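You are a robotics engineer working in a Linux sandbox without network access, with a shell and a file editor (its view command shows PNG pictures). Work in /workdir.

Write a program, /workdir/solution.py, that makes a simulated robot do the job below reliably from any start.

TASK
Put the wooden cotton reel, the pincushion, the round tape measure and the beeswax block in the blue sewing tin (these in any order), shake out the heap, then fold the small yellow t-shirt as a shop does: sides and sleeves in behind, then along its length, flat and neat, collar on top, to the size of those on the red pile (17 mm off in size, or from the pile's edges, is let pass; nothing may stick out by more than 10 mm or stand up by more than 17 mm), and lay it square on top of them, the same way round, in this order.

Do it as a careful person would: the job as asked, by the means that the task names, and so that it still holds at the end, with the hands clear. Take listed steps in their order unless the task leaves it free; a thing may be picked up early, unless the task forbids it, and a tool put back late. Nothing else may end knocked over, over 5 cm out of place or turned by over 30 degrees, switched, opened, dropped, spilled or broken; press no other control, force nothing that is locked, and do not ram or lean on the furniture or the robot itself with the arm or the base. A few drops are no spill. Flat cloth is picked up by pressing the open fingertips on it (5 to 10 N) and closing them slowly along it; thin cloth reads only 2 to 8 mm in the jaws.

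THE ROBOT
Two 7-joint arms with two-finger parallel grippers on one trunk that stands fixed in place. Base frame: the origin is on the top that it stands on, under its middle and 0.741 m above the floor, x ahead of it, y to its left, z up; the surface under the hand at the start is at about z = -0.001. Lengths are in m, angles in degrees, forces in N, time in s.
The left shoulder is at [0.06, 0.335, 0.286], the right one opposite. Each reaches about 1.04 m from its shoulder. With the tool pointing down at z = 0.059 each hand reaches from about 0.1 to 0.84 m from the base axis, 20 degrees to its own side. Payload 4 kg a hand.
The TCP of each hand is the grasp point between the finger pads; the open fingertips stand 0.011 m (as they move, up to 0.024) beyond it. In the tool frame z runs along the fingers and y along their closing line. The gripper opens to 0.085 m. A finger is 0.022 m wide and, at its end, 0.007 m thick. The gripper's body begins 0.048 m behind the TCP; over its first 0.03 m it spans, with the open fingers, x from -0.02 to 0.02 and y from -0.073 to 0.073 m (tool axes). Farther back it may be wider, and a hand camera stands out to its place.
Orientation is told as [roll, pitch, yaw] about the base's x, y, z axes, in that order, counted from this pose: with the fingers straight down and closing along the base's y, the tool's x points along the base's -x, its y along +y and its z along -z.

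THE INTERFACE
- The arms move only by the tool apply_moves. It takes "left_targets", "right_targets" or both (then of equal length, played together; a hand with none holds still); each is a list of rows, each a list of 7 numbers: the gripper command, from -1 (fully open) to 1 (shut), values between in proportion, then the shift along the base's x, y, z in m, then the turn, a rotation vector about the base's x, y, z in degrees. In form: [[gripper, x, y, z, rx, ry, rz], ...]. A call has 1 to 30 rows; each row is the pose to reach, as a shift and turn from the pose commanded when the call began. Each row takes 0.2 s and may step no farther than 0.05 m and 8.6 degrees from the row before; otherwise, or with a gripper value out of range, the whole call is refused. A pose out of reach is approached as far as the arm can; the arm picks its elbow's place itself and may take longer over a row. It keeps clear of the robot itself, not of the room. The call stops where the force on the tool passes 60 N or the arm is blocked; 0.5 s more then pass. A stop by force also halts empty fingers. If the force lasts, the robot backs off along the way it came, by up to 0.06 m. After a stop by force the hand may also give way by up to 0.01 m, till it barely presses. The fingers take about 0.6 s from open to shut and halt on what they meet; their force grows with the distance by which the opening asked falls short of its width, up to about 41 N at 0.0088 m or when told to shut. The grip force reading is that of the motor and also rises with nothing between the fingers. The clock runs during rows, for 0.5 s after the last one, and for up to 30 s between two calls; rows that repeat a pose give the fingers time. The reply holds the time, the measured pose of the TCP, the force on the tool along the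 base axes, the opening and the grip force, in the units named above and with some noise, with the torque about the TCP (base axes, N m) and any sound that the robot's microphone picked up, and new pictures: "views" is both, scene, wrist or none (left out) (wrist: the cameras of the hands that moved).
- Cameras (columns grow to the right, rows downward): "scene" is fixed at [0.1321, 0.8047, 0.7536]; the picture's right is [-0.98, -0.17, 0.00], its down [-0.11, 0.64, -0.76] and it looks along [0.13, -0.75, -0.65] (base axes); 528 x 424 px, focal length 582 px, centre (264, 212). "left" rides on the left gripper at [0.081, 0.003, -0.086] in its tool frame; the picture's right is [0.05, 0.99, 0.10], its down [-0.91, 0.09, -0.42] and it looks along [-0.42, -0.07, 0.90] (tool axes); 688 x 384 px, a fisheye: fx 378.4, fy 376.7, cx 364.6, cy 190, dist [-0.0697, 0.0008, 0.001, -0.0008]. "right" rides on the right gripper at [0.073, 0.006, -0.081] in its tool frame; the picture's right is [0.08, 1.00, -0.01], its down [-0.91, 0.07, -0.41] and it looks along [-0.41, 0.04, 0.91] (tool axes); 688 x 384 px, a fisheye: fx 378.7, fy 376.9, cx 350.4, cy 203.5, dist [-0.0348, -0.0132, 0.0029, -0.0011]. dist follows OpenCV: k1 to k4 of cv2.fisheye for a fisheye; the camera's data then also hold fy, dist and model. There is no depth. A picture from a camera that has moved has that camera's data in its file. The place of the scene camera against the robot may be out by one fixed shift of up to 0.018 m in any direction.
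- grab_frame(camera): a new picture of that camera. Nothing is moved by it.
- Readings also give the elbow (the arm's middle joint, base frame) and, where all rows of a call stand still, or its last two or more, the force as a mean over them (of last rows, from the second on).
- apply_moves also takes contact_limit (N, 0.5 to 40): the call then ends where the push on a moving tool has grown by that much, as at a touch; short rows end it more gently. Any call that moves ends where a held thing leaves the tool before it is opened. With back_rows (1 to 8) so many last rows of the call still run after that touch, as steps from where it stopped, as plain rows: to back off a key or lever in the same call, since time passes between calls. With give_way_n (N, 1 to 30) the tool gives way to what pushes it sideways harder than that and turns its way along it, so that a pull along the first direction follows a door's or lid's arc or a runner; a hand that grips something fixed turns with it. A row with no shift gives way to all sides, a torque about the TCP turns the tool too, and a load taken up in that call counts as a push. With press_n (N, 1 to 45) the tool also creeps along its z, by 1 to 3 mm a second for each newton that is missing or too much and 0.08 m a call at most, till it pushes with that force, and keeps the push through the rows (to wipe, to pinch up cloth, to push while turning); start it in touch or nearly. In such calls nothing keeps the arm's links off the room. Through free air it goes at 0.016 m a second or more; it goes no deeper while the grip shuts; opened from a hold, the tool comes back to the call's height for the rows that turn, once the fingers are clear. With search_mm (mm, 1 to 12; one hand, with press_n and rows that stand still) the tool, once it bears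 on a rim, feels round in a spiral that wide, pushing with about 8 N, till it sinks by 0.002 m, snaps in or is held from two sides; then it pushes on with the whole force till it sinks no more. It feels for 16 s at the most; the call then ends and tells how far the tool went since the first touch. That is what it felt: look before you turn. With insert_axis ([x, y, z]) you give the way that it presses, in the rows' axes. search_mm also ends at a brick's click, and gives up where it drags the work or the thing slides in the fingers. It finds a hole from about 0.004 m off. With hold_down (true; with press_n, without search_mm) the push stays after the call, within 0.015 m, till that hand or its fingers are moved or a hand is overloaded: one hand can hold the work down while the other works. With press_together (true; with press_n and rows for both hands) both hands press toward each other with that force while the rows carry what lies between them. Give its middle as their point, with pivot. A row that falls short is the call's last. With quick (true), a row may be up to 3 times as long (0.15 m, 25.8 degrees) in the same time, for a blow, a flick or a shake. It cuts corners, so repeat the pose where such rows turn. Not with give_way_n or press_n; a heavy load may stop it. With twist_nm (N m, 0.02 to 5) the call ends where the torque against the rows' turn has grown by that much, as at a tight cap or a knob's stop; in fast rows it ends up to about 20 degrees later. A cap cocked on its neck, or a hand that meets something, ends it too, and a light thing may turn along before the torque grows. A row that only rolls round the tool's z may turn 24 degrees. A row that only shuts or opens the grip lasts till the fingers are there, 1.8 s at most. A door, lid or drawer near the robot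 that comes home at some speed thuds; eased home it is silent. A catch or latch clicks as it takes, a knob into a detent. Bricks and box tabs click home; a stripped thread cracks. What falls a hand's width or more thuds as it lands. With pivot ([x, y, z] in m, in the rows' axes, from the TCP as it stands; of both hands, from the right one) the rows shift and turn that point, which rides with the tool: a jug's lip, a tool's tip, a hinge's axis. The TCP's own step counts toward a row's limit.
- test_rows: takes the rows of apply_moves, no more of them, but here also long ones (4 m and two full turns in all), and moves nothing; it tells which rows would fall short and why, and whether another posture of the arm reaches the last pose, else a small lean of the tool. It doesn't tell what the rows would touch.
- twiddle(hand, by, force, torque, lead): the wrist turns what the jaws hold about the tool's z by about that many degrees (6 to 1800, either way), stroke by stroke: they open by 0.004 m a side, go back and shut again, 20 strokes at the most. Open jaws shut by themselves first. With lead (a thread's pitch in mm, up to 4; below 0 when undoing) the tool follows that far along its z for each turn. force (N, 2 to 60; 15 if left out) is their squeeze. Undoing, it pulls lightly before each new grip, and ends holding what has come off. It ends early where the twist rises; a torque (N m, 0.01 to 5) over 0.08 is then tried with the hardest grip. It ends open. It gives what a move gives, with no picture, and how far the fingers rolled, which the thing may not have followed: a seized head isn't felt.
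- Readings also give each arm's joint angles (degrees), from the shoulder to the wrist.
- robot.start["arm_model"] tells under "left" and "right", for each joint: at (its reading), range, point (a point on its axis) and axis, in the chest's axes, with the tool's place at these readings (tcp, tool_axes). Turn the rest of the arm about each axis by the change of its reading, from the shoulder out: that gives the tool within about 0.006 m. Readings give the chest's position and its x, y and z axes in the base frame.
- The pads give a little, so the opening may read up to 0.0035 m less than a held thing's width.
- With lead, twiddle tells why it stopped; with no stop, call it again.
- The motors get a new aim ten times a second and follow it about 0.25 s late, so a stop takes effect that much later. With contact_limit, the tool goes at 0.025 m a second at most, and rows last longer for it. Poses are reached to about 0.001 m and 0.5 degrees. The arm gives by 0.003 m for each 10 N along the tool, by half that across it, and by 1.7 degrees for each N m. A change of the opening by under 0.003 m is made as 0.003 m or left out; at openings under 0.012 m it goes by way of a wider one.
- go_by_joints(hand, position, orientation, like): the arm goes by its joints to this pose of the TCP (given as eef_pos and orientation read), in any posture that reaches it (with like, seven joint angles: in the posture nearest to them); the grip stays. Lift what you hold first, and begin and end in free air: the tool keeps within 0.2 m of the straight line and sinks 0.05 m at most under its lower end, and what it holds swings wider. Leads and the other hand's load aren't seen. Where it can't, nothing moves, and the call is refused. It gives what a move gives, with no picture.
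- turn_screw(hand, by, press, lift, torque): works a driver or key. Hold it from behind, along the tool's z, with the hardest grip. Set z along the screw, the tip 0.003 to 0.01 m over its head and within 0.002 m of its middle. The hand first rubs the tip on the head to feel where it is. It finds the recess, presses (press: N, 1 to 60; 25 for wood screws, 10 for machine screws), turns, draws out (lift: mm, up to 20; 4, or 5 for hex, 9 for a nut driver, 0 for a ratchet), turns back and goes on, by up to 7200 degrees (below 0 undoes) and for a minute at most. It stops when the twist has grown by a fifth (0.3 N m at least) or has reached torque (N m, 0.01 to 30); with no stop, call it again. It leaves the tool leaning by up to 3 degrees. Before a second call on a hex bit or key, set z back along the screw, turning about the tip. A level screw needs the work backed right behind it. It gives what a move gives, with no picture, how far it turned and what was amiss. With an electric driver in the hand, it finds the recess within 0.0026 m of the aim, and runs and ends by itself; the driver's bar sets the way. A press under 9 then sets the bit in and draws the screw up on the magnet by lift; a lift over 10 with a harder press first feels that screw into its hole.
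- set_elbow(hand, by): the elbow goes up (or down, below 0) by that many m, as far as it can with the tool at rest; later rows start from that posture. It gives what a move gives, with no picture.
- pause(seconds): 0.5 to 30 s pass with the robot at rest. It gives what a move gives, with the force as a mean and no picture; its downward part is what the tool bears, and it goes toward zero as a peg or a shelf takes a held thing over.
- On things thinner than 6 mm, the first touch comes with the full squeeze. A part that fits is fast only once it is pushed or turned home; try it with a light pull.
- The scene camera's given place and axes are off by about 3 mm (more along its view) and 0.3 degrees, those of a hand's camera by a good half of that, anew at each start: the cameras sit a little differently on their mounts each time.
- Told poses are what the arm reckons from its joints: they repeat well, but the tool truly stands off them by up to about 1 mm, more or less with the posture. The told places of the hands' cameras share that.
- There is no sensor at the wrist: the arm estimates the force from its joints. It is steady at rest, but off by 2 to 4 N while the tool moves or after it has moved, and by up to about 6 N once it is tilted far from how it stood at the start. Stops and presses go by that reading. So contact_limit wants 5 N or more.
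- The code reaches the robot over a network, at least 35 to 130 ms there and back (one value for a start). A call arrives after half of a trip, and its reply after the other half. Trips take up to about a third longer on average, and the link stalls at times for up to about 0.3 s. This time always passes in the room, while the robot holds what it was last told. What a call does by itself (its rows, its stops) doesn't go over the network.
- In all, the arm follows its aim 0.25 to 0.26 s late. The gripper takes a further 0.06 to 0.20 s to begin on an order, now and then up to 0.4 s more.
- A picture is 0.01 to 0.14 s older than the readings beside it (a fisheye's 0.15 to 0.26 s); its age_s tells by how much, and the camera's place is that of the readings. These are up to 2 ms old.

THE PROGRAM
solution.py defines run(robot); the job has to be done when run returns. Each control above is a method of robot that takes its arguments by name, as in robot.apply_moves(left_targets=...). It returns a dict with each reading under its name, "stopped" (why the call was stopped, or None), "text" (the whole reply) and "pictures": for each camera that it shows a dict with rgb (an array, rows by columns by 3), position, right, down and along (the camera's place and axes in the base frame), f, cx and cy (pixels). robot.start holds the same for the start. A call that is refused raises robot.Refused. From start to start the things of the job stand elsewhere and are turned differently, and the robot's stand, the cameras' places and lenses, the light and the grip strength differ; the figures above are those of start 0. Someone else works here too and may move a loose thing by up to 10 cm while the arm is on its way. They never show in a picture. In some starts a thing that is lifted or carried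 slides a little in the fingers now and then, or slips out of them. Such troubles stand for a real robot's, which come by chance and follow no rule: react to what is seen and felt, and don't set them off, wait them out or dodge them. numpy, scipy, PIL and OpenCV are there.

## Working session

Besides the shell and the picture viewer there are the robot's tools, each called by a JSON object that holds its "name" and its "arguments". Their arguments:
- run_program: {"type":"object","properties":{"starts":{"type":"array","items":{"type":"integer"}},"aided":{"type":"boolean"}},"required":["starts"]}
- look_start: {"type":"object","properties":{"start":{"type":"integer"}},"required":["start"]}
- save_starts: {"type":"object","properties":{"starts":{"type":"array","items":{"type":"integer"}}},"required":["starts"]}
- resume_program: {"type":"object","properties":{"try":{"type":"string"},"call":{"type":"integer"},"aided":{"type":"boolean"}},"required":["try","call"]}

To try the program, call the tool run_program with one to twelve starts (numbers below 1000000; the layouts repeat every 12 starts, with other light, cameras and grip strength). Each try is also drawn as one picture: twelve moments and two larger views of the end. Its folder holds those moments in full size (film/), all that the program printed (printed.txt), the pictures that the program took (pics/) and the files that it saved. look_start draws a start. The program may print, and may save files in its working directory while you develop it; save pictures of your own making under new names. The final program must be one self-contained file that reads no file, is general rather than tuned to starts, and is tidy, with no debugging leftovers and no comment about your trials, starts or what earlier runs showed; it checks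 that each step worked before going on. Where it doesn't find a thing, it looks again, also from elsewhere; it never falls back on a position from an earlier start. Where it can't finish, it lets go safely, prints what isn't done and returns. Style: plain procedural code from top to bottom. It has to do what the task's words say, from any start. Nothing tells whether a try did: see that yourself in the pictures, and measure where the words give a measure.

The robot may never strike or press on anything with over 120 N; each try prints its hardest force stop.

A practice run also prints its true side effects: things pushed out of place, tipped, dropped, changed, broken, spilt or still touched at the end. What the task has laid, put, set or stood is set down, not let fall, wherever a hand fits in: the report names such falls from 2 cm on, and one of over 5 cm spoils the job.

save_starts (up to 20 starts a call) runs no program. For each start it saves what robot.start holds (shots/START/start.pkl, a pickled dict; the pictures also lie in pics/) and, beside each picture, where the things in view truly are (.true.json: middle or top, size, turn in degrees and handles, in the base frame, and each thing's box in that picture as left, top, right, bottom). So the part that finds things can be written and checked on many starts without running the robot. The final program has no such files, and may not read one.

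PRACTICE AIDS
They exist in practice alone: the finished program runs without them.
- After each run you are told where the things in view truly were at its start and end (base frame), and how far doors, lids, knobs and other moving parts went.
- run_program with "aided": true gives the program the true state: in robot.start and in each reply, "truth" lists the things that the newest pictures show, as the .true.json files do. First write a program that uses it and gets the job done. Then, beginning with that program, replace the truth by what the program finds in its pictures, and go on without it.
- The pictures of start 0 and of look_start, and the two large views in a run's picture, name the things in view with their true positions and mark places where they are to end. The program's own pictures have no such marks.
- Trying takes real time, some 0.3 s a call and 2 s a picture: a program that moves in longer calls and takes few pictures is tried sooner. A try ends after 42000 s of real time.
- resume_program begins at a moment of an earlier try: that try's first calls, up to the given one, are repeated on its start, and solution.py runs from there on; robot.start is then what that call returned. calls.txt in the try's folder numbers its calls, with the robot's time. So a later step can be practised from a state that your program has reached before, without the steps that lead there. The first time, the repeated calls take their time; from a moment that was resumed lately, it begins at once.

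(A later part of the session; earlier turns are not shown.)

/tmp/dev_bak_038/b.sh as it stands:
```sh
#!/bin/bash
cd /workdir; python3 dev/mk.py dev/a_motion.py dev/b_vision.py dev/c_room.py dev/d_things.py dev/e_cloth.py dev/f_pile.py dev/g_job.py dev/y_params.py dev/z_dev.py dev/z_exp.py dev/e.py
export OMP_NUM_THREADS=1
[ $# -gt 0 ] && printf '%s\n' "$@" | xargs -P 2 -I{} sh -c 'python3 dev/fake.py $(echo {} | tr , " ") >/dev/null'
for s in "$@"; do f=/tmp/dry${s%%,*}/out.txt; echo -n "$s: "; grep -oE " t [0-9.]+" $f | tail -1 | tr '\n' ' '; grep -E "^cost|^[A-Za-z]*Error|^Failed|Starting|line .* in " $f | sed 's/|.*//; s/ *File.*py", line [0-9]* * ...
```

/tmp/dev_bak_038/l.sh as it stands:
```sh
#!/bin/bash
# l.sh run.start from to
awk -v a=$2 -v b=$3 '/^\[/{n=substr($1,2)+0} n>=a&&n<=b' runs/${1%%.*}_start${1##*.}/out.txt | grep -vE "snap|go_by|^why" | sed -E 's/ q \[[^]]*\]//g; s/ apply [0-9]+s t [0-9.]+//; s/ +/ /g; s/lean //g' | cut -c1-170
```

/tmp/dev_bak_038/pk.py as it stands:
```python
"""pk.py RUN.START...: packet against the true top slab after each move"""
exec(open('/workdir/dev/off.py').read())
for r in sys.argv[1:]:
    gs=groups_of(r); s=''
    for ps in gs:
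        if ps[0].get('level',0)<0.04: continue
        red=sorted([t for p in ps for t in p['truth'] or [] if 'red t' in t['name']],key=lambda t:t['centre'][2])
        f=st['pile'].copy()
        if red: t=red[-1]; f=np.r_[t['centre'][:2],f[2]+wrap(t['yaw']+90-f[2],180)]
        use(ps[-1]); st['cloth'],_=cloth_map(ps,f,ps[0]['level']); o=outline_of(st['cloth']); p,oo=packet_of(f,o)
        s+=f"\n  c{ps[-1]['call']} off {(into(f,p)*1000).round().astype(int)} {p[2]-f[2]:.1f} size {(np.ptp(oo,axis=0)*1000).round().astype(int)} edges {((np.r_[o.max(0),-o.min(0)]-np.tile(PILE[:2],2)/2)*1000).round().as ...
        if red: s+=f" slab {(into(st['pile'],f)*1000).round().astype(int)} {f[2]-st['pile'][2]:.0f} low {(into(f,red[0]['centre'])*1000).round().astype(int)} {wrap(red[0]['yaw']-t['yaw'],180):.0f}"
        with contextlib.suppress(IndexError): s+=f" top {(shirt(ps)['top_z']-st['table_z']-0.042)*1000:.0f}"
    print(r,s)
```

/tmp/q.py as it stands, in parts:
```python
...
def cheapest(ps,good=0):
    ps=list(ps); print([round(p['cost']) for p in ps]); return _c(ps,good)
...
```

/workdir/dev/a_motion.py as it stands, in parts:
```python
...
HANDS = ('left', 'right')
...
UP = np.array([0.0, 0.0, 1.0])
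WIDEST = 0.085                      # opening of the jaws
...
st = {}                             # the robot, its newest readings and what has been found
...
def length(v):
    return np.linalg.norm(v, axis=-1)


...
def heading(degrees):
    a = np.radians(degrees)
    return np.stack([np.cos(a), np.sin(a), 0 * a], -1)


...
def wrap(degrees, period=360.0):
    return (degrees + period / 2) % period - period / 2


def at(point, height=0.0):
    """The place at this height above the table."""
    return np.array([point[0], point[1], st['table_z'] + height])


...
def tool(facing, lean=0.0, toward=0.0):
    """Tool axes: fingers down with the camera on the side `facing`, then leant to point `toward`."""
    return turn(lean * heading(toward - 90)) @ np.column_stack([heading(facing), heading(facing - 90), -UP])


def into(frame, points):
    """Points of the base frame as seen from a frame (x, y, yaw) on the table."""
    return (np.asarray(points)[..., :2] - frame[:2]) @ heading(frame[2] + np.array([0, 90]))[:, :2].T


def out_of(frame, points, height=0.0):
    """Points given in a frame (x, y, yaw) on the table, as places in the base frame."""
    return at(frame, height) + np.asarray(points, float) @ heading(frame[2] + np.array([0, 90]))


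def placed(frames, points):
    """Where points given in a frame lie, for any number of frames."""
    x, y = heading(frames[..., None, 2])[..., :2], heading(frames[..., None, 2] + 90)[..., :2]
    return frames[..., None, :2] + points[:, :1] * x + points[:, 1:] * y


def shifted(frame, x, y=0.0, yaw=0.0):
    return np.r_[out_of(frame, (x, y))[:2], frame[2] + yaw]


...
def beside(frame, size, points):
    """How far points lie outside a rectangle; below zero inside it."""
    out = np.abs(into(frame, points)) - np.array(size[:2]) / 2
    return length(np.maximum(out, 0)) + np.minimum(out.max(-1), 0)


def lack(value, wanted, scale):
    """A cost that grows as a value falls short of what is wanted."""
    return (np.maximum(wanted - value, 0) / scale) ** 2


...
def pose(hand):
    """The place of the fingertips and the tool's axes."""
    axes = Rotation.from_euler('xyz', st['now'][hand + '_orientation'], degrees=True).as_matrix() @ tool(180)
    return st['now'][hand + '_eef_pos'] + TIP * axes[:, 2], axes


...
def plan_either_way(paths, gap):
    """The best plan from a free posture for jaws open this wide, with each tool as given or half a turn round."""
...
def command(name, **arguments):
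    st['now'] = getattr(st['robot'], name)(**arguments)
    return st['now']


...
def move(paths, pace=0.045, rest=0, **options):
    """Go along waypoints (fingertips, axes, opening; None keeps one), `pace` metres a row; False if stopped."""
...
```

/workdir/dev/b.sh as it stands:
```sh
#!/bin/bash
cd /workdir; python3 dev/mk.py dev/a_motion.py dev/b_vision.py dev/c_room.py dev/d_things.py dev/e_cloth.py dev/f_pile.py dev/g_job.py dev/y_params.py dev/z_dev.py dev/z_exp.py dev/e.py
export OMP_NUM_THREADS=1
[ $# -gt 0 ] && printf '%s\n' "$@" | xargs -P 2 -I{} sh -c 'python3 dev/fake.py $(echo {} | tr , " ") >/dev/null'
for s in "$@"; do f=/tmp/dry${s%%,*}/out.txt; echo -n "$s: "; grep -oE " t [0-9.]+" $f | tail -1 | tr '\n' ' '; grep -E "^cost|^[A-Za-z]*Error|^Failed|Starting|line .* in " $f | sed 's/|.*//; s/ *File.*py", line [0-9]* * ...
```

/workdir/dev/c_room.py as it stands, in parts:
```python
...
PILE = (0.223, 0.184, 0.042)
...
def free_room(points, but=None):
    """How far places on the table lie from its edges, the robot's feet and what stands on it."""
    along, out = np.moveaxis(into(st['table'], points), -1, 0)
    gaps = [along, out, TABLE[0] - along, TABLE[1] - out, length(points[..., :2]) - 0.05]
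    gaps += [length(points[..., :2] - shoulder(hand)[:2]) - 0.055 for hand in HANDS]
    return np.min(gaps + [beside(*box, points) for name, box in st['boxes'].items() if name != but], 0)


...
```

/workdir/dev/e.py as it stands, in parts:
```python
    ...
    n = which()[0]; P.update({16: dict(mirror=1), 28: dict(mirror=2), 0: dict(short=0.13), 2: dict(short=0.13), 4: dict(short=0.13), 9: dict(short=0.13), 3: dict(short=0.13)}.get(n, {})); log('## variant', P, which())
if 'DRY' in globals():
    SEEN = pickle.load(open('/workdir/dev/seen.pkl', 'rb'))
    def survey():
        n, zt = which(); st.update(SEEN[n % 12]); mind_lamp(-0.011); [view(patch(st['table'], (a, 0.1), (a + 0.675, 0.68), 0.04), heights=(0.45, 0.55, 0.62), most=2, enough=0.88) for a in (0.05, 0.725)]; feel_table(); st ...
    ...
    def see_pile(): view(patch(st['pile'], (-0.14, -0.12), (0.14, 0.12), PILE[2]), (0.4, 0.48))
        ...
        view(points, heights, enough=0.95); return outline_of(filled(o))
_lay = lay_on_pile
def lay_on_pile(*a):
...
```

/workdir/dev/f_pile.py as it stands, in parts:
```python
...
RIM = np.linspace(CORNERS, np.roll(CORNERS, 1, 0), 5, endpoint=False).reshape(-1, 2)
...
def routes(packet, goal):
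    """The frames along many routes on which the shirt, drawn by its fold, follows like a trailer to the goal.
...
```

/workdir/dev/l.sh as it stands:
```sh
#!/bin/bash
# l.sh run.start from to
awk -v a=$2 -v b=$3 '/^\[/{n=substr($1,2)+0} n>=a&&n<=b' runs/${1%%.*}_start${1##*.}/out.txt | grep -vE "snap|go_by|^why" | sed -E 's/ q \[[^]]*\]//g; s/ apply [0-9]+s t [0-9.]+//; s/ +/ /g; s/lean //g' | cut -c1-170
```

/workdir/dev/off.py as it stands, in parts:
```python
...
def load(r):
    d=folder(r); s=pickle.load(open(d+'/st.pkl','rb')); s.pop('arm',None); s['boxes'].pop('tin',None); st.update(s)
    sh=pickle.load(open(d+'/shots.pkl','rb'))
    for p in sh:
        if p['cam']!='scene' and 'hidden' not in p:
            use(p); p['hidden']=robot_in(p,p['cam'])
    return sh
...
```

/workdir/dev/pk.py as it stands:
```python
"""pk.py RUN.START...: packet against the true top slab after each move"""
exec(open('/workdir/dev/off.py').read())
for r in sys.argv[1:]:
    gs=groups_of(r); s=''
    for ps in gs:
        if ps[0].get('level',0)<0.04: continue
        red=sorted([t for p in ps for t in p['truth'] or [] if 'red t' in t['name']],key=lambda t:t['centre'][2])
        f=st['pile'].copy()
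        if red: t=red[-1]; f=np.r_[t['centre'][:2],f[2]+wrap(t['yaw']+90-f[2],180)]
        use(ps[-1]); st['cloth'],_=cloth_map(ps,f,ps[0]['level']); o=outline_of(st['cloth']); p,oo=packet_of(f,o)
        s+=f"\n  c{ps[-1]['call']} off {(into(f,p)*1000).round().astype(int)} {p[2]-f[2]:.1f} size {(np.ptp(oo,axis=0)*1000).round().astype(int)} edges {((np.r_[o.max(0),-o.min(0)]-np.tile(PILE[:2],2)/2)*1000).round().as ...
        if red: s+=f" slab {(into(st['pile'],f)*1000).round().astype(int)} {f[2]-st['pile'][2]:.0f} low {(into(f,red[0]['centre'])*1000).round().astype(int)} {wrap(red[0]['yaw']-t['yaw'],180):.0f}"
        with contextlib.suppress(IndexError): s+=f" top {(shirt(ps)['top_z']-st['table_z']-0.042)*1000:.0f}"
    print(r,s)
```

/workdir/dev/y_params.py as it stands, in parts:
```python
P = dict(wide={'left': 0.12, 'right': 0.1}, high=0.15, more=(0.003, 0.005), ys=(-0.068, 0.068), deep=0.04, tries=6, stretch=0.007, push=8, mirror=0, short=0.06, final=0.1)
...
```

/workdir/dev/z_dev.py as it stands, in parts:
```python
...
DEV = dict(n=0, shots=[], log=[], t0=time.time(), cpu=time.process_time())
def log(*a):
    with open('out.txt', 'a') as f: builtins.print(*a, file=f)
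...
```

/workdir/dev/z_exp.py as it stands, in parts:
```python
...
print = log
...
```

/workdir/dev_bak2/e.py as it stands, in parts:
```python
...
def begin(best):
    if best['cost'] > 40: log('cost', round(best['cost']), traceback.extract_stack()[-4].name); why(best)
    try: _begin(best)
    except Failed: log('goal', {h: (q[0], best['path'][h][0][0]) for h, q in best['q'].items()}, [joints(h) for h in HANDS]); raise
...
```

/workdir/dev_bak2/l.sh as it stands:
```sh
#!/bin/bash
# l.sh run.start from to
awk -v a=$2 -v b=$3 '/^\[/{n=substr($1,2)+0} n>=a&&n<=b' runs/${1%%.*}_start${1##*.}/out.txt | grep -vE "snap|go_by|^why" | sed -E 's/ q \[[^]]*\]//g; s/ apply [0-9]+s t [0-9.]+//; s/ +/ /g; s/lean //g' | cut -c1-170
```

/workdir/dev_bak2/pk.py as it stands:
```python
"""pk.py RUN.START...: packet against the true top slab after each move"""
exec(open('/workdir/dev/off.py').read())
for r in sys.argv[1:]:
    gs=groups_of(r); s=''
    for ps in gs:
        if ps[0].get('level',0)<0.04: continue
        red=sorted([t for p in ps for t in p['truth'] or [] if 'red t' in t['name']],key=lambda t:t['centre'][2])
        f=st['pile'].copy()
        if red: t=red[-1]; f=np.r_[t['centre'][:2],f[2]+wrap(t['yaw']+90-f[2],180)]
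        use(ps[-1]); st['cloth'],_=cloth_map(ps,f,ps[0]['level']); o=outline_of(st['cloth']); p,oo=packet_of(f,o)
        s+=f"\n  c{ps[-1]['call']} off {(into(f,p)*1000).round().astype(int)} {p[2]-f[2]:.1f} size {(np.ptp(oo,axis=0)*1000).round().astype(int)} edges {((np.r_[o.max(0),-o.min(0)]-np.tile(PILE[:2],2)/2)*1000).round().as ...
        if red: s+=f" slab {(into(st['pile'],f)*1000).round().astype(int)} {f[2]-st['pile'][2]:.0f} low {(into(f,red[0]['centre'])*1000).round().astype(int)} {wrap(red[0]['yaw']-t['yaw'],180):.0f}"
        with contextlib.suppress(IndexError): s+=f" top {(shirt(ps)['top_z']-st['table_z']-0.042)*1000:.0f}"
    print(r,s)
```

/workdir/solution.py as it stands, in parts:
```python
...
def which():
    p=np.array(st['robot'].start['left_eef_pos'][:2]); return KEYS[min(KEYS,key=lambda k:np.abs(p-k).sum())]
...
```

View /workdir/pics/a.png

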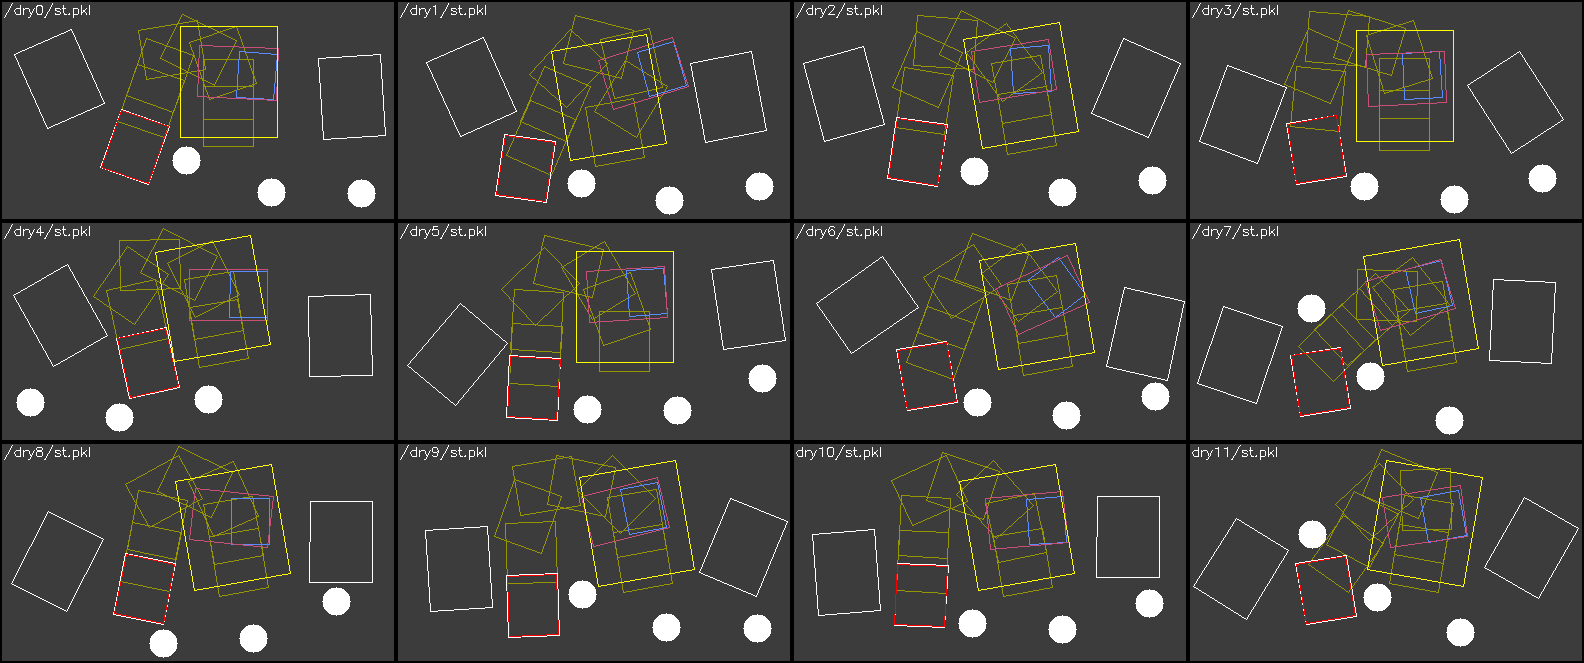

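```bash
cd /workdir && ls runs; for r in 034.7 035.7 036.7; do python3 dev/pk.py $r; done; python3 dev/sc.py 0.19 1.2 c7 032.7:-2,-1 034.7 035.7 036.7:0,-1 039.7:6,7,8,9,10,11 039.11:6,7 039.6:6,7,8
```

```text
002_start1
004_start0
005_start8
006_start11
006_start2
006_start7
006_start9
008_start20
008_start32
008_start44
008_start8
009_start8
010_start8
011_start8
012_start8
013_start8
014_start20
014_start32
014_start44
014_start56
015_start20
015_start32
015_start44
015_start56
015_start68
015_start8
015_start80
015_start92
016_start20
016_start32
016_start44
016_start8
017_start20
017_start32
017_start44
017_start56
017_start68
017_start8
018_start20
018_start32
018_start44
018_start56
018_start68
018_start8
018_start80
018_start92
019_start68
020_start68
021_start68
022_start68
023_start0
023_start1
023_start10
023_start11
023_start2
023_start3
023_start4
023_start5
023_start6
023_start7
023_start9
024_start68
025_start68
026_start68
027_start68
028_start68
029_start0
029_start1
029_start10
029_start11
029_start2
029_start3
029_start4
029_start5
029_start6
029_start7
029_start8
029_start9
030_start0
030_start1
030_start10
030_start11
030_start2
030_start3
030_start4
030_start5
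030_start6
030_start7
030_start8
030_start9
031_start0
031_start1
031_start10
031_start11
031_start2
031_start3
031_start4
031_start5
031_start6
031_start7
031_start8
031_start9
032_start0
032_start11
032_start16
032_start19
032_start2
032_start28
032_start31
032_start4
032_start5
032_start6
032_start7
032_start9
033_start0
033_start8
034_start7
035_start7
036_start7
038_start103
038_start107
038_start115
038_start19
038_start55
039_start0
039_start1
039_start11
039_start16
039_start19
039_start2
039_start3
039_start4
039_start5
039_start6
039_start7
039_start9
034.7 
  c16 off [24  1] -27.9 size [230 195] edges [21 32 -9 28] slab [2 1] -0 low [4 1] -1 top 47
  c27 off [15  4] -13.1 size [234 209] edges [12 14 -4 12] slab [2 1] 1 low [4 1] -2 top 46
  c38 off [10  3] -7.4 size [234 207] edges [12  8 -4 10] slab [0 1] 1 low [6 1] -2 top 45
035.7 
  c14 off [28  7] -20.5 size [228 207] edges [ 38  28 -16  22] slab [-18 -10] 11 low [ 4 -3] -2 top 35
  c23 off [26  8] -17.6 size [232 207] edges [ 34  26 -13  18] slab [-21 -15] 16 low [ 2 -6] -2 top 35
  c32 off [24  8] -16.4 size [235 207] edges [ 31  28 -13  18] slab [-22 -16] 18 low [ 1 -7] -3 top 35
036.7 
  c15 off [13  0] -16.3 size [243 203] edges [21 14 -2 22] slab [1 2] 1 low [5 0] -2 top 38
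  c24 off [11  1] -13.0 size [246 203] edges [12 12 -2 22] slab [-5 -1] 7 low [5 0] -2 top 37
  c33 off [10  2] -10.7 size [248 203] edges [14 10 -2 20] slab [-5 -1] 7 low [5 0] -2 top 37
```

View /workdir/pics/a.png

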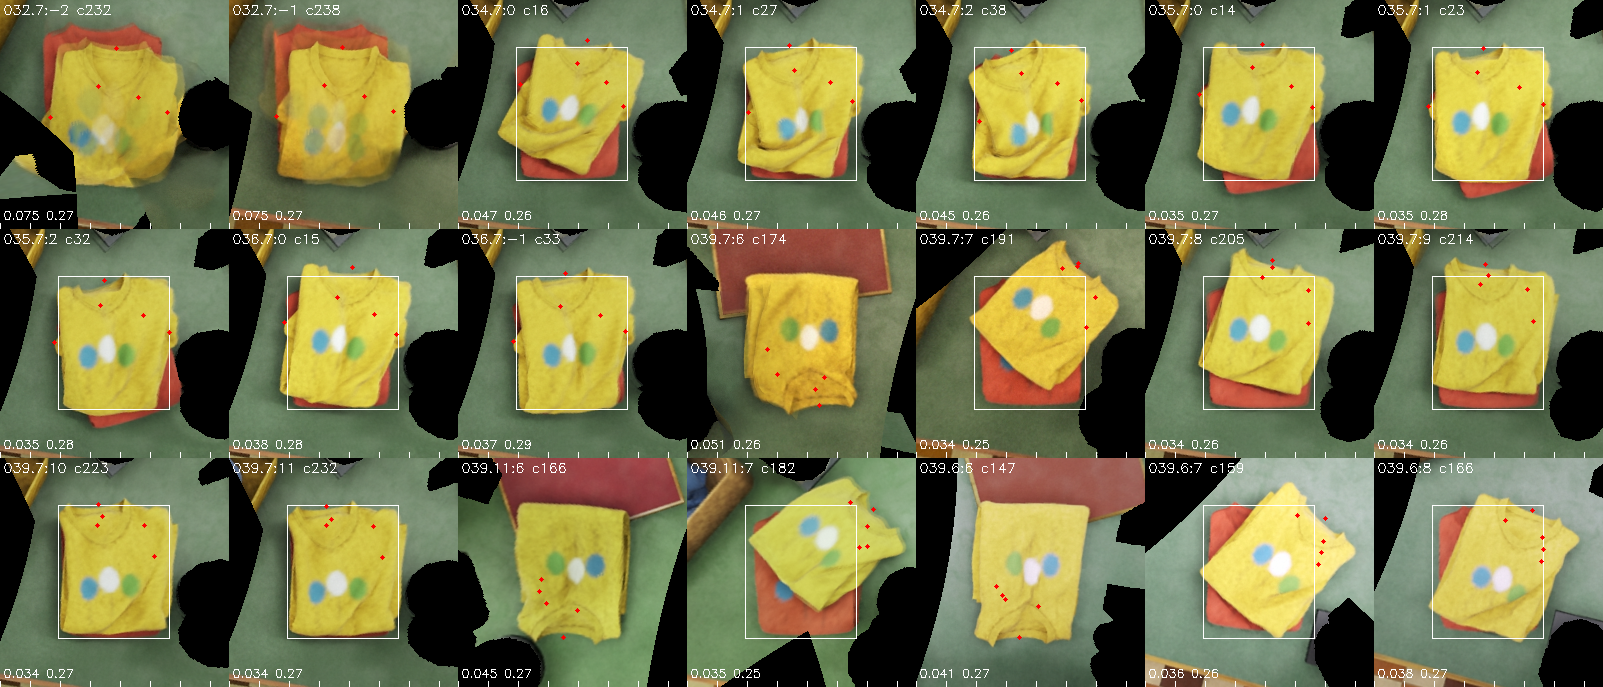

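```bash
cd /workdir && dev/l.sh 039.4 160 200; dev/l.sh 039.0 150 190; cat shots/0/pics/000_scene.true.json | python3 -c "
import json,sys
for t in json.load(sys.stdin)['things']: print(t)" | cut -c1-420
```

```text
[160] +4.8 | r [ 0.199 -0.109 0.06 ] 8 gap 0.0043 F [-0.5, 0.1, -0.7]
[161] +2.3 | r [ 0.2 -0.109 0.158] 8 gap 0.0257 F [-1.0, -0.1, -0.1]
## see_cloth call 163 
## overlap 0.91
## see_packet call 163 (array([0.094, 0.007]), 3, array([0.25 , 0.194]), array([ 0.107, 0.008, -0.077, 0. ]))
## follow_pile call 163 [ 0.177 -0.115 12.209]
## sliding_spot call 163 (array([-0.086, -0.005]), np.float64(0.03699999999999997))
[166] +1.4 | l [ 0.214 -0.108 0.039] 0 gap 0.0853 F [-0.2, 0.7, 2.0]
[167] +6.5 | l [ 0.12 -0.135 0.024] 1 gap 0.0856 F [5.0, 0.9, 8.7]
[168] +0.9 | l [ 0.118 -0.133 0.04 ] 0 gap 0.0853 F [0.7, -0.1, 0.1]
[169] +1.2 | l [ 0.118 -0.134 0.14 ] 0 gap 0.0853 F [1.3, 0.7, 0.1]
## slide call 169 
## see_cloth call 173 
## overlap 0.81
## see_packet call 173 (array([ 0.061, -0.008]), 1, array([0.219, 0.18 ]), array([ 0.057, -0.006, -0.06 , 0.004]))
## follow_pile call 173 [ 0.172 -0.114 13.209]
## sliding_spot call 173 (array([-0.069, 0. ]), np.float64(0.030098263331163194))
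[175] +1.3 | l [ 0.171 -0.127 0.04 ] 0 gap 0.0853 F [0.8, -0.1, 1.8]
[176] +4.4 | l [ 0.132 -0.126 0.03 ] 1 gap 0.0856 F [5.2, 0.1, 7.9]
[177] +0.9 | l [ 0.129 -0.124 0.046] 0 gap 0.0853 F [-0.6, 0.0, 2.8]
[178] +1.2 | l [ 0.13 -0.125 0.139] 0 gap 0.0853 F [-0.6, -0.5, 0.4]
## slide call 178 
## see_cloth call 182 
## overlap 0.82
## see_packet call 182 (array([ 0.047, -0.011]), -2, array([0.222, 0.185]), array([ 0.04 , -0.01 , -0.043, 0.006]))
## follow_pile call 182 [ 0.175 -0.116 13.209]
## sliding_spot call 182 (array([-0.071, 0.005]), np.float64(0.03700000000000002))
[184] +2.1 | l [ 0.035 -0.142 0.025] 0 gap 0.0853 F [0.6, -0.3, 1.9]
[185] +3.4 | l [ 0.085 -0.132 0.073] 0 gap 0.0853 F [0.8, -0.3, 0.9]
[186] +1.1 | l [ 0.072 -0.134 0.125] 0 gap 0.0853 F [-0.6, 0.0, 0.7]
## push_back call 186 
## see_cloth call 190 
## overlap 0.82
## see_packet call 190 (array([ 0.011, -0.005]), -3, array([0.222, 0.191]), array([ 0.004, -0.002, -0.007, 0.008]))
## follow_pile call 190 [ 0.17 -0.111 13.209]
## sliding_spot call 190 (array([-0.072, 0.005]), np.float64(0.03700000000000002))
[192] +1.3 | l [ 0.147 -0.119 0.039] 0 gap 0.0853 F [0.8, -0.1, 1.9]
[193] +3.8 | l [ 0.125 -0.118 0.03 ] 0 gap 0.0856 F [3.4, 0.0, 7.2]
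[194] +0.8 | l [ 0.123 -0.116 0.046] 0 gap 0.0853 F [0.2, 0.3, 1.0]
[195] +1.9 | l [ 0.123 -0.117 0.138] 0 gap 0.0853 F [0.8, 0.4, 0.9]
## slide call 195 
## see_cloth call 199 
## overlap 0.81
## see_packet call 199 (array([ 0.035, -0.006]), -2, array([0.211, 0.194]), array([ 0.026, 0. , -0.038, 0.01 ]))
## follow_pile call 199 [ 0.17 -0.113 13.209]
## sliding_spot call 199 (array([-0.067, 0.005]), np.float64(0.037))
## see_cloth call 151 
## overlap 0.87
## see_packet call 151 (array([ 0.232, -0.318]), -165, array([0.222, 0.19 ]), array([ 0.248, -0.296, -0.22 , 0.335]))
## see_pile call 153 [ 0.08 0.529 350.31 ]
## sliding_spot call 153 (array([-0.074, -0.035]), np.float64(-0.3089712028748777))
## best_route call 153 None
[155] +1.2 | l [0.368 0.19 0.023] 0 gap 0.0403 F [-1.1, 1.8, 0.5]
[156] +2.6 | l [0.35 0.187 0.015] 0 gap 0.0033 F [0.2, 2.3, 5.6]
[157] +6.6 | l [0.384 0.535 0.033] 8 gap 0.0033 F [-0.9, 0.5, 0.6]
[158] +4.0 | l [0.083 0.528 0.066] 16 gap 0.0033 F [-0.8, 0.8, 0.1]
[159] +2.4 | l [0.084 0.528 0.165] 16 gap 0.0252 F [-0.6, 1.2, -0.4]
## see_cloth call 161 
## overlap 0.92
## see_packet call 161 (array([ 0.087, -0.014]), 4, array([0.239, 0.196]), array([ 0.097, -0.006, -0.078, 0.024]))
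## follow_pile call 161 [ 0.06 0.532 351.31 ]
## sliding_spot call 161 (array([-0.08 , -0.005]), np.float64(0.01696727792117121))
[163] +1.6 | l [0.083 0.503 0.051] 40 gap 0.0851 F [-2.3, -1.1, -0.5]
[164] +6.2 | l [0.034 0.529 0.031] 41 gap 0.0855 F [7.7, -3.9, 19.8]
[165] +1.0 | l [0.027 0.532 0.044] 40 gap 0.0851 F [-2.0, -2.2, -1.8]
[166] +1.2 | l [0.005 0.536 0.151] 40 gap 0.0851 F [-4.2, -0.4, -1.9]
## slide call 166 
## see_cloth call 168 
## overlap 0.76
Starting again with the shirt: the folded shirt is out of shape
## see_cloth call 175 
## see_cloth call 177 
## overlap 0.0
## overlap 0.0
## overlap 0.0
[179] +1.4 | l [0.056 0.479 0.054] 25 gap 0.0551 F [-1.0, 0.4, 0.6]
[180] +4.0 | l [0.059 0.477 0.051] 25 gap 0.0078 F [0.4, 1.2, 8.7]
[182] +5.3 | l [0.316 0.098 0.573] 35 gap 0.0067 F [-3.9, 1.3, -0.5]
[183] +4.2 | l [0.382 0.457 0.242] 8 gap 0.0067 F [-1.8, 0.3, -0.9]
Starting again with the shirt: the yellow shirt is not to be seen
[186] +2.0 | l [0.381 0.457 0.051] 8 gap 0.0067 F [-1.0, 0.0, 1.0]
[187] +2.0 | l [0.382 0.458 0.05 ] 8 gap 0.0348 F [-1.9, -0.5, -0.5]
[188] +1.4 | l [0.381 0.457 0.172] 8 gap 0.0348 F [-1.5, 0.0, -1.6]
{'name': 'wooden cotton reel', 'centre': [0.423, 0.25, 0.031], 'size': [0.032, 0.032, 0.042], 'yaw': 168.0, 'tilt': 0, 'foot_top_z': [0.01, 0.052], 'box': [137, 294, 161, 327]}
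{'name': 'blue sewing tin inside', 'top': [0.415, 0.13, 0.014], 'size': [0.13, 0.16], 'yaw': 97.0}
{'name': 'pincushion', 'centre': [0.454, 0.296, 0.03], 'size': [0.048, 0.048, 0.04], 'yaw': 8.0, 'tilt': 0, 'foot_top_z': [0.01, 0.05], 'box': [104, 316, 138, 352]}
{'name': 'round tape measure', 'centre': [0.363, 0.304, 0.019], 'size': [0.05, 0.05, 0.018], 'yaw': -3.0, 'tilt': 0, 'foot_top_z': [0.01, 0.028], 'box': [156, 332, 193, 365]}
{'name': 'beeswax block', 'centre': [0.333, 0.249, 0.02], 'size': [0.045, 0.028, 0.02], 'yaw': 60.0, 'tilt': 0, 'foot_top_z': [0.01, 0.03], 'box': [188, 307, 219, 338]}
{'name': 'small yellow t-shirt', 'centre': [0.125, 0.166, 0.031], 'corners': [[0.241, 0.224, 0.011], [0.16, 0.271, 0.001], [0.031, 0.086, 0.003], [0.082, 0.061, 0.003]], 'top_z': 0.111, 'own_corners': [[0.135, 0.086, 0.001], [0.121, 0.158, 0.001], [0.223, 0.223, 0.0], [0.051, 0.104, 0.0]], 'lies_open': 0.21, 'neck': [0.142, 0.253, 0.005], 'box': [264, 250, 363, 358]}
{'name': 'blue sewing tin', 'centre': [0.415, 0.13, 0.028], 'size': [0.14, 0.17, 0.035], 'yaw': 97.0, 'tilt': 0, 'foot_top_z': [0.01, 0.045], 'box': [118, 225, 227, 297]}
{'name': 'mending board', 'centre': [0.407, 0.199, 0.005], 'size': [0.29, 0.19, 0.011], 'yaw': -83.0, 'tilt': 0, 'foot_top_z': [-0.001, 0.01], 'box': [90, 241, 233, 377]}
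{'name': 'folded red t-shirt', 'centre': [0.081, 0.527, 0.031], 'size': [0.189, 0.229, 0.021], 'yaw': -99.0, 'tilt': 0, 'foot_top_z': [0.02, 0.041]}
{'name': 'dark willow basket', 'centre': [0.402, -0.233, 0.037], 'size': [0.3, 0.23, 0.075], 'yaw': 14.0, 'tilt': 0, 'foot_top_z': [-0.001, 0.074], 'box': [154, 101, 300, 190]}
{'name': 'folded red t-shirt', 'centre': [0.08, 0.523, 0.009], 'size': [0.189, 0.229, 0.021], 'yaw': -101.0, 'tilt': 0, 'foot_top_z': [-0.003, 0.022]}
```

```bash
cd /workdir && cat > /tmp/t1.py <<'EOF'
exec(open('/workdir/dev/off.py').read())
import time
def cost_of(packet,pile):
    keep=st['pile']; st['pile']=pile
    frames = routes(packet, shifted(pile,0.03))
    swept = placed(frames[1:], RIM)
    steps, turns = length(np.diff(frames[..., :2], axis=0)), np.radians(np.diff(frames[..., 2], axis=0))
    near = np.clip(1 - beside(st['pile'], PILE, swept).min(2) / 0.06, 0.0, 2.5)
    room = free_room(swept, but='pile').min(2)
    crowded = lack(room, 0.025, 0.002) + lack(room, 0.005, 0.0005)
    costs = (steps * (10 + 20 * near + crowded) + turns ** 2 / steps * (0.1 + 8 * near + (turns / steps / 12) ** 4)).sum(0)
    st['pile']=keep
    return costs.min()
for n in sys.argv[1:]:
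    s=pickle.load(open(f'/tmp/dry{n}/st.pkl','rb')); s.pop('arm'); s['boxes'].pop('tin',0); st.update(s)
    packet=shifted(st['place'],-0.13,0,180)
    print('L',n,'pile',st['pile'],'table',into(st['table'],st['pile']),'packet',packet)
    t=time.time()
    for dy in (0.03,0,-0.03,-0.06):
        print(dy,[ (yaw,round(cost_of(packet,shifted(st['pile'],0,dy,yaw)))) for yaw in (0,-15,-25,-35,-45,-55)])
    print(time.time()-t)
EOF
OMP_NUM_THREADS=1 python3 /tmp/t1.py 7 11 6 & OMP_NUM_THREADS=1 python3 /tmp/t1.py 1 3 > /tmp/o2; wait; cat /tmp/o2
```

```text
L 7 pile [-0.131  0.132 48.164] table [0.966 0.588] packet [  0.245  -0.07  229.   ]
0.03 [(0, 788), (-15, 222), (-25, 119), (-35, 53), (-45, 28), (-55, 72)]
0 [(0, 491), (-15, 163), (-25, 79), (-35, 41), (-45, 75), (-55, 470)]
-0.03 [(0, 281), (-15, 107), (-25, 56), (-35, 127), (-45, 493), (-55, 1326)]
-0.06 [(0, 208), (-15, 151), (-25, 277), (-35, 533), (-45, 1110), (-55, 993)]
21.432066440582275
L 11 pile [-0.082  0.174 43.249] table [0.946 0.54 ] packet [  0.205  -0.048 203.5  ]
0.03 [(0, 1149), (-15, 1063), (-25, 1095), (-35, 366), (-45, 83), (-55, 37)]
0 [(0, 1106), (-15, 1252), (-25, 457), (-35, 106), (-45, 35), (-55, 56)]
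-0.03 [(0, 1249), (-15, 451), (-25, 108), (-35, 37), (-45, 43), (-55, 172)]
-0.06 [(0, 716), (-15, 122), (-25, 61), (-35, 102), (-45, 207), (-55, 394)]
20.164337158203125
L 6 pile [0.164 0.513 8.164] table [0.957 0.567] packet [  0.279   0.079 188.25 ]
0.03 [(0, 242), (-15, 99), (-25, 49), (-35, 22), (-45, 20), (-55, 19)]
0 [(0, 174), (-15, 77), (-25, 42), (-35, 23), (-45, 21), (-55, 24)]
-0.03 [(0, 132), (-15, 59), (-25, 29), (-35, 22), (-45, 23), (-55, 28)]
-0.06 [(0, 121), (-15, 75), (-25, 34), (-35, 30), (-45, 28), (-55, 43)]
21.710261583328247
L 1 pile [ 0.11   0.536 -7.457] table [0.977 0.617] packet [  0.25    0.209 191.   ]
0.03 [(0, 187), (-15, 51), (-25, 28), (-35, 43), (-45, 46), (-55, 74)]
0 [(0, 81), (-15, 24), (-25, 30), (-35, 46), (-45, 48), (-55, 125)]
-0.03 [(0, 39), (-15, 27), (-25, 42), (-35, 48), (-45, 120), (-55, 550)]
-0.06 [(0, 38), (-15, 45), (-25, 80), (-35, 175), (-45, 512), (-55, 1315)]
19.01825976371765
L 3 pile [0.205 0.504 6.836] table [0.982 0.547] packet [  0.298   0.172 177.5  ]
0.03 [(0, 160), (-15, 49), (-25, 27), (-35, 28), (-45, 29), (-55, 45)]
0 [(0, 101), (-15, 39), (-25, 28), (-35, 28), (-45, 30), (-55, 54)]
-0.03 [(0, 80), (-15, 45), (-25, 34), (-35, 36), (-45, 36), (-55, 69)]
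-0.06 [(0, 55), (-15, 50), (-25, 37), (-35, 48), (-45, 61), (-55, 87)]
19.808801651000977
```

```bash
cd /workdir && cp -r dev /tmp/dev_bak_039 && python3 - <<'EOF'
s=open('/workdir/dev/e_main.py').read()
i=s.index("if 'DRY' in globals():"); j=s.index("_lay = lay_on_pile")
dry=s[i:j]
open('/workdir/dev/e_dry.py','w').write(dry)
open('/workdir/dev/e.py','w').write('''
def slabs(tag, home):
    see_pile()
    red = sorted([t for t in DEV['shots'][-1]['truth'] or [] if 'red t' in t['name']], key=lambda t: t['centre'][2])
    log('#### ', tag, 'seen', (into(home, st['pile']) * 1000).round(), round(wrap(st['pile'][2] - home[2]), 1), [((into(home, t['centre']) * 1000).round(), round(wrap(t['yaw'] + 90 - home[2], 180))) for t in red])
def twist(goal, f, rows_n=12):
    here = st['pile'].copy()
    def planned(angle, hand):
        path = [(at(fr, PILE[2] - 0.008 + up), tool(fr[2] + angle), slack) for fr, up, slack in ((here, 0.12, 25), (here, 0.04, -16), (here, 0, -16), (goal, 0, -16), (goal, 0.1, 25))]
        return plan_either_way({hand: path}, WIDEST)
    box = st['boxes'].pop('pile')
    best = cheapest(itertools.starmap(planned, itertools.product((0, 90, 45, 135), HANDS)), 15)
    st['boxes']['pile'] = box
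    begin(best); st['boxes'].pop('pile')
    (hand, path), = best['path'].items()
    move({hand: [(*path[0], WIDEST), path[1], path[2]]})
    rows = [[-1, *(at(fr) - at(here)), 0, 0, fr[2] - here[2]] for fr in np.linspace(here, goal, rows_n)]
    command('apply_moves', **{hand + '_targets': rows[:1] * 6 + rows + rows[-1:] * 2}, press_n=f, pivot=(0.011 * pose(hand)[1][:, 2]).tolist())
    move({hand: [(pose(hand)[0] + 0.03 * UP,)] + path[-1:]})
    st['boxes']['pile'] = box
def side_push(far):
    here = st['pile'].copy()
    def planned(spot, hand):
        (x, y), way = spot
        d = heading(here[2] + way); p = out_of(here, (x, y), 0.006)
        path = [(p + a * d + up * UP, tool(here[2] + way, 15, here[2] + way), slack) for a, up, slack in ((-0.03, 0.14, 25), (-0.03, 0.06, 8), (-0.03, 0, 8), (far - 0.011, 0, 8), (far - 0.025, 0, 8), (far - 0.025, 0.13, 25))]
        return dict(plan_either_way({hand: path}, 0.01), spot=spot)
    box = st['boxes'].pop('pile')
    spots = [((0.075, -0.092), 90), ((-0.08, 0.092), -90), ((-0.111, -0.065), 0)]
    plans = [cheapest(planned(s, h) for h in HANDS) for s in spots]
    log('#### costs', [(round(p['cost']), list(p['path'])) for p in plans])
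    best = cheapest([p for p in plans if p['spot'] != P.get('last')]); P['last'] = best['spot']
    st['boxes']['pile'] = box
    begin(best); st['boxes'].pop('pile')
    (hand, path), = best['path'].items()
    move({hand: [(*path[0], 0.01), path[1], path[2]]})
    move({hand: path[3:]}, 0.015)
    st['boxes']['pile'] = box
    slabs(f'push {best["spot"]}', here)
def main():
    st['table_z'] = -0.004
    n = which()[0]
    survey(); see_pile(); home = st['pile'].copy(); slabs('start', home)
    f = {7: 8, 11: 15, 6: 25, 1: 15, 3: 8, 9: 15}.get(n, 15)
    twist(shifted(home, 0, -0.03, -35), f); slabs(f'twist {f}', home)
    for _ in range(2):
        try: side_push(0.04)
        except Failed as e: log('#### failed', e)
    twist(home, 40 - f); slabs(f'back {40 - f}', home)
''' + dry)
EOF
dev/b.sh 7 11 6 1 3 9; grep -h "#### costs\|failed" /tmp/dry{7,11,6,1,3,9}/out.txt
```

```text
7:  t 179.5 
11:  t 155.5 
6:  t 107.5 
1:  t 123.5 
3:  t 131.5 
9:  t 115.5 
#### costs [(1, ['right']), (0, ['left']), (2038, ['right'])]
#### costs [(1, ['right']), (0, ['left']), (2038, ['right'])]
#### costs [(0, ['right']), (0, ['left']), (2063, ['left'])]
#### costs [(0, ['right']), (0, ['left']), (2063, ['left'])]
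#### costs [(3, ['right']), (0, ['left']), (5131, ['left'])]
#### costs [(3, ['right']), (0, ['left']), (5131, ['left'])]
#### costs [(10, ['right']), (0, ['left']), (1021, ['left'])]
#### costs [(10, ['right']), (0, ['left']), (1021, ['left'])]
#### costs [(3, ['right']), (0, ['left']), (5183, ['left'])]
#### costs [(3, ['right']), (0, ['left']), (5183, ['left'])]
#### costs [(7207, ['right']), (1, ['left']), (10, ['left'])]
#### costs [(7207, ['right']), (1, ['left']), (10, ['left'])]
```

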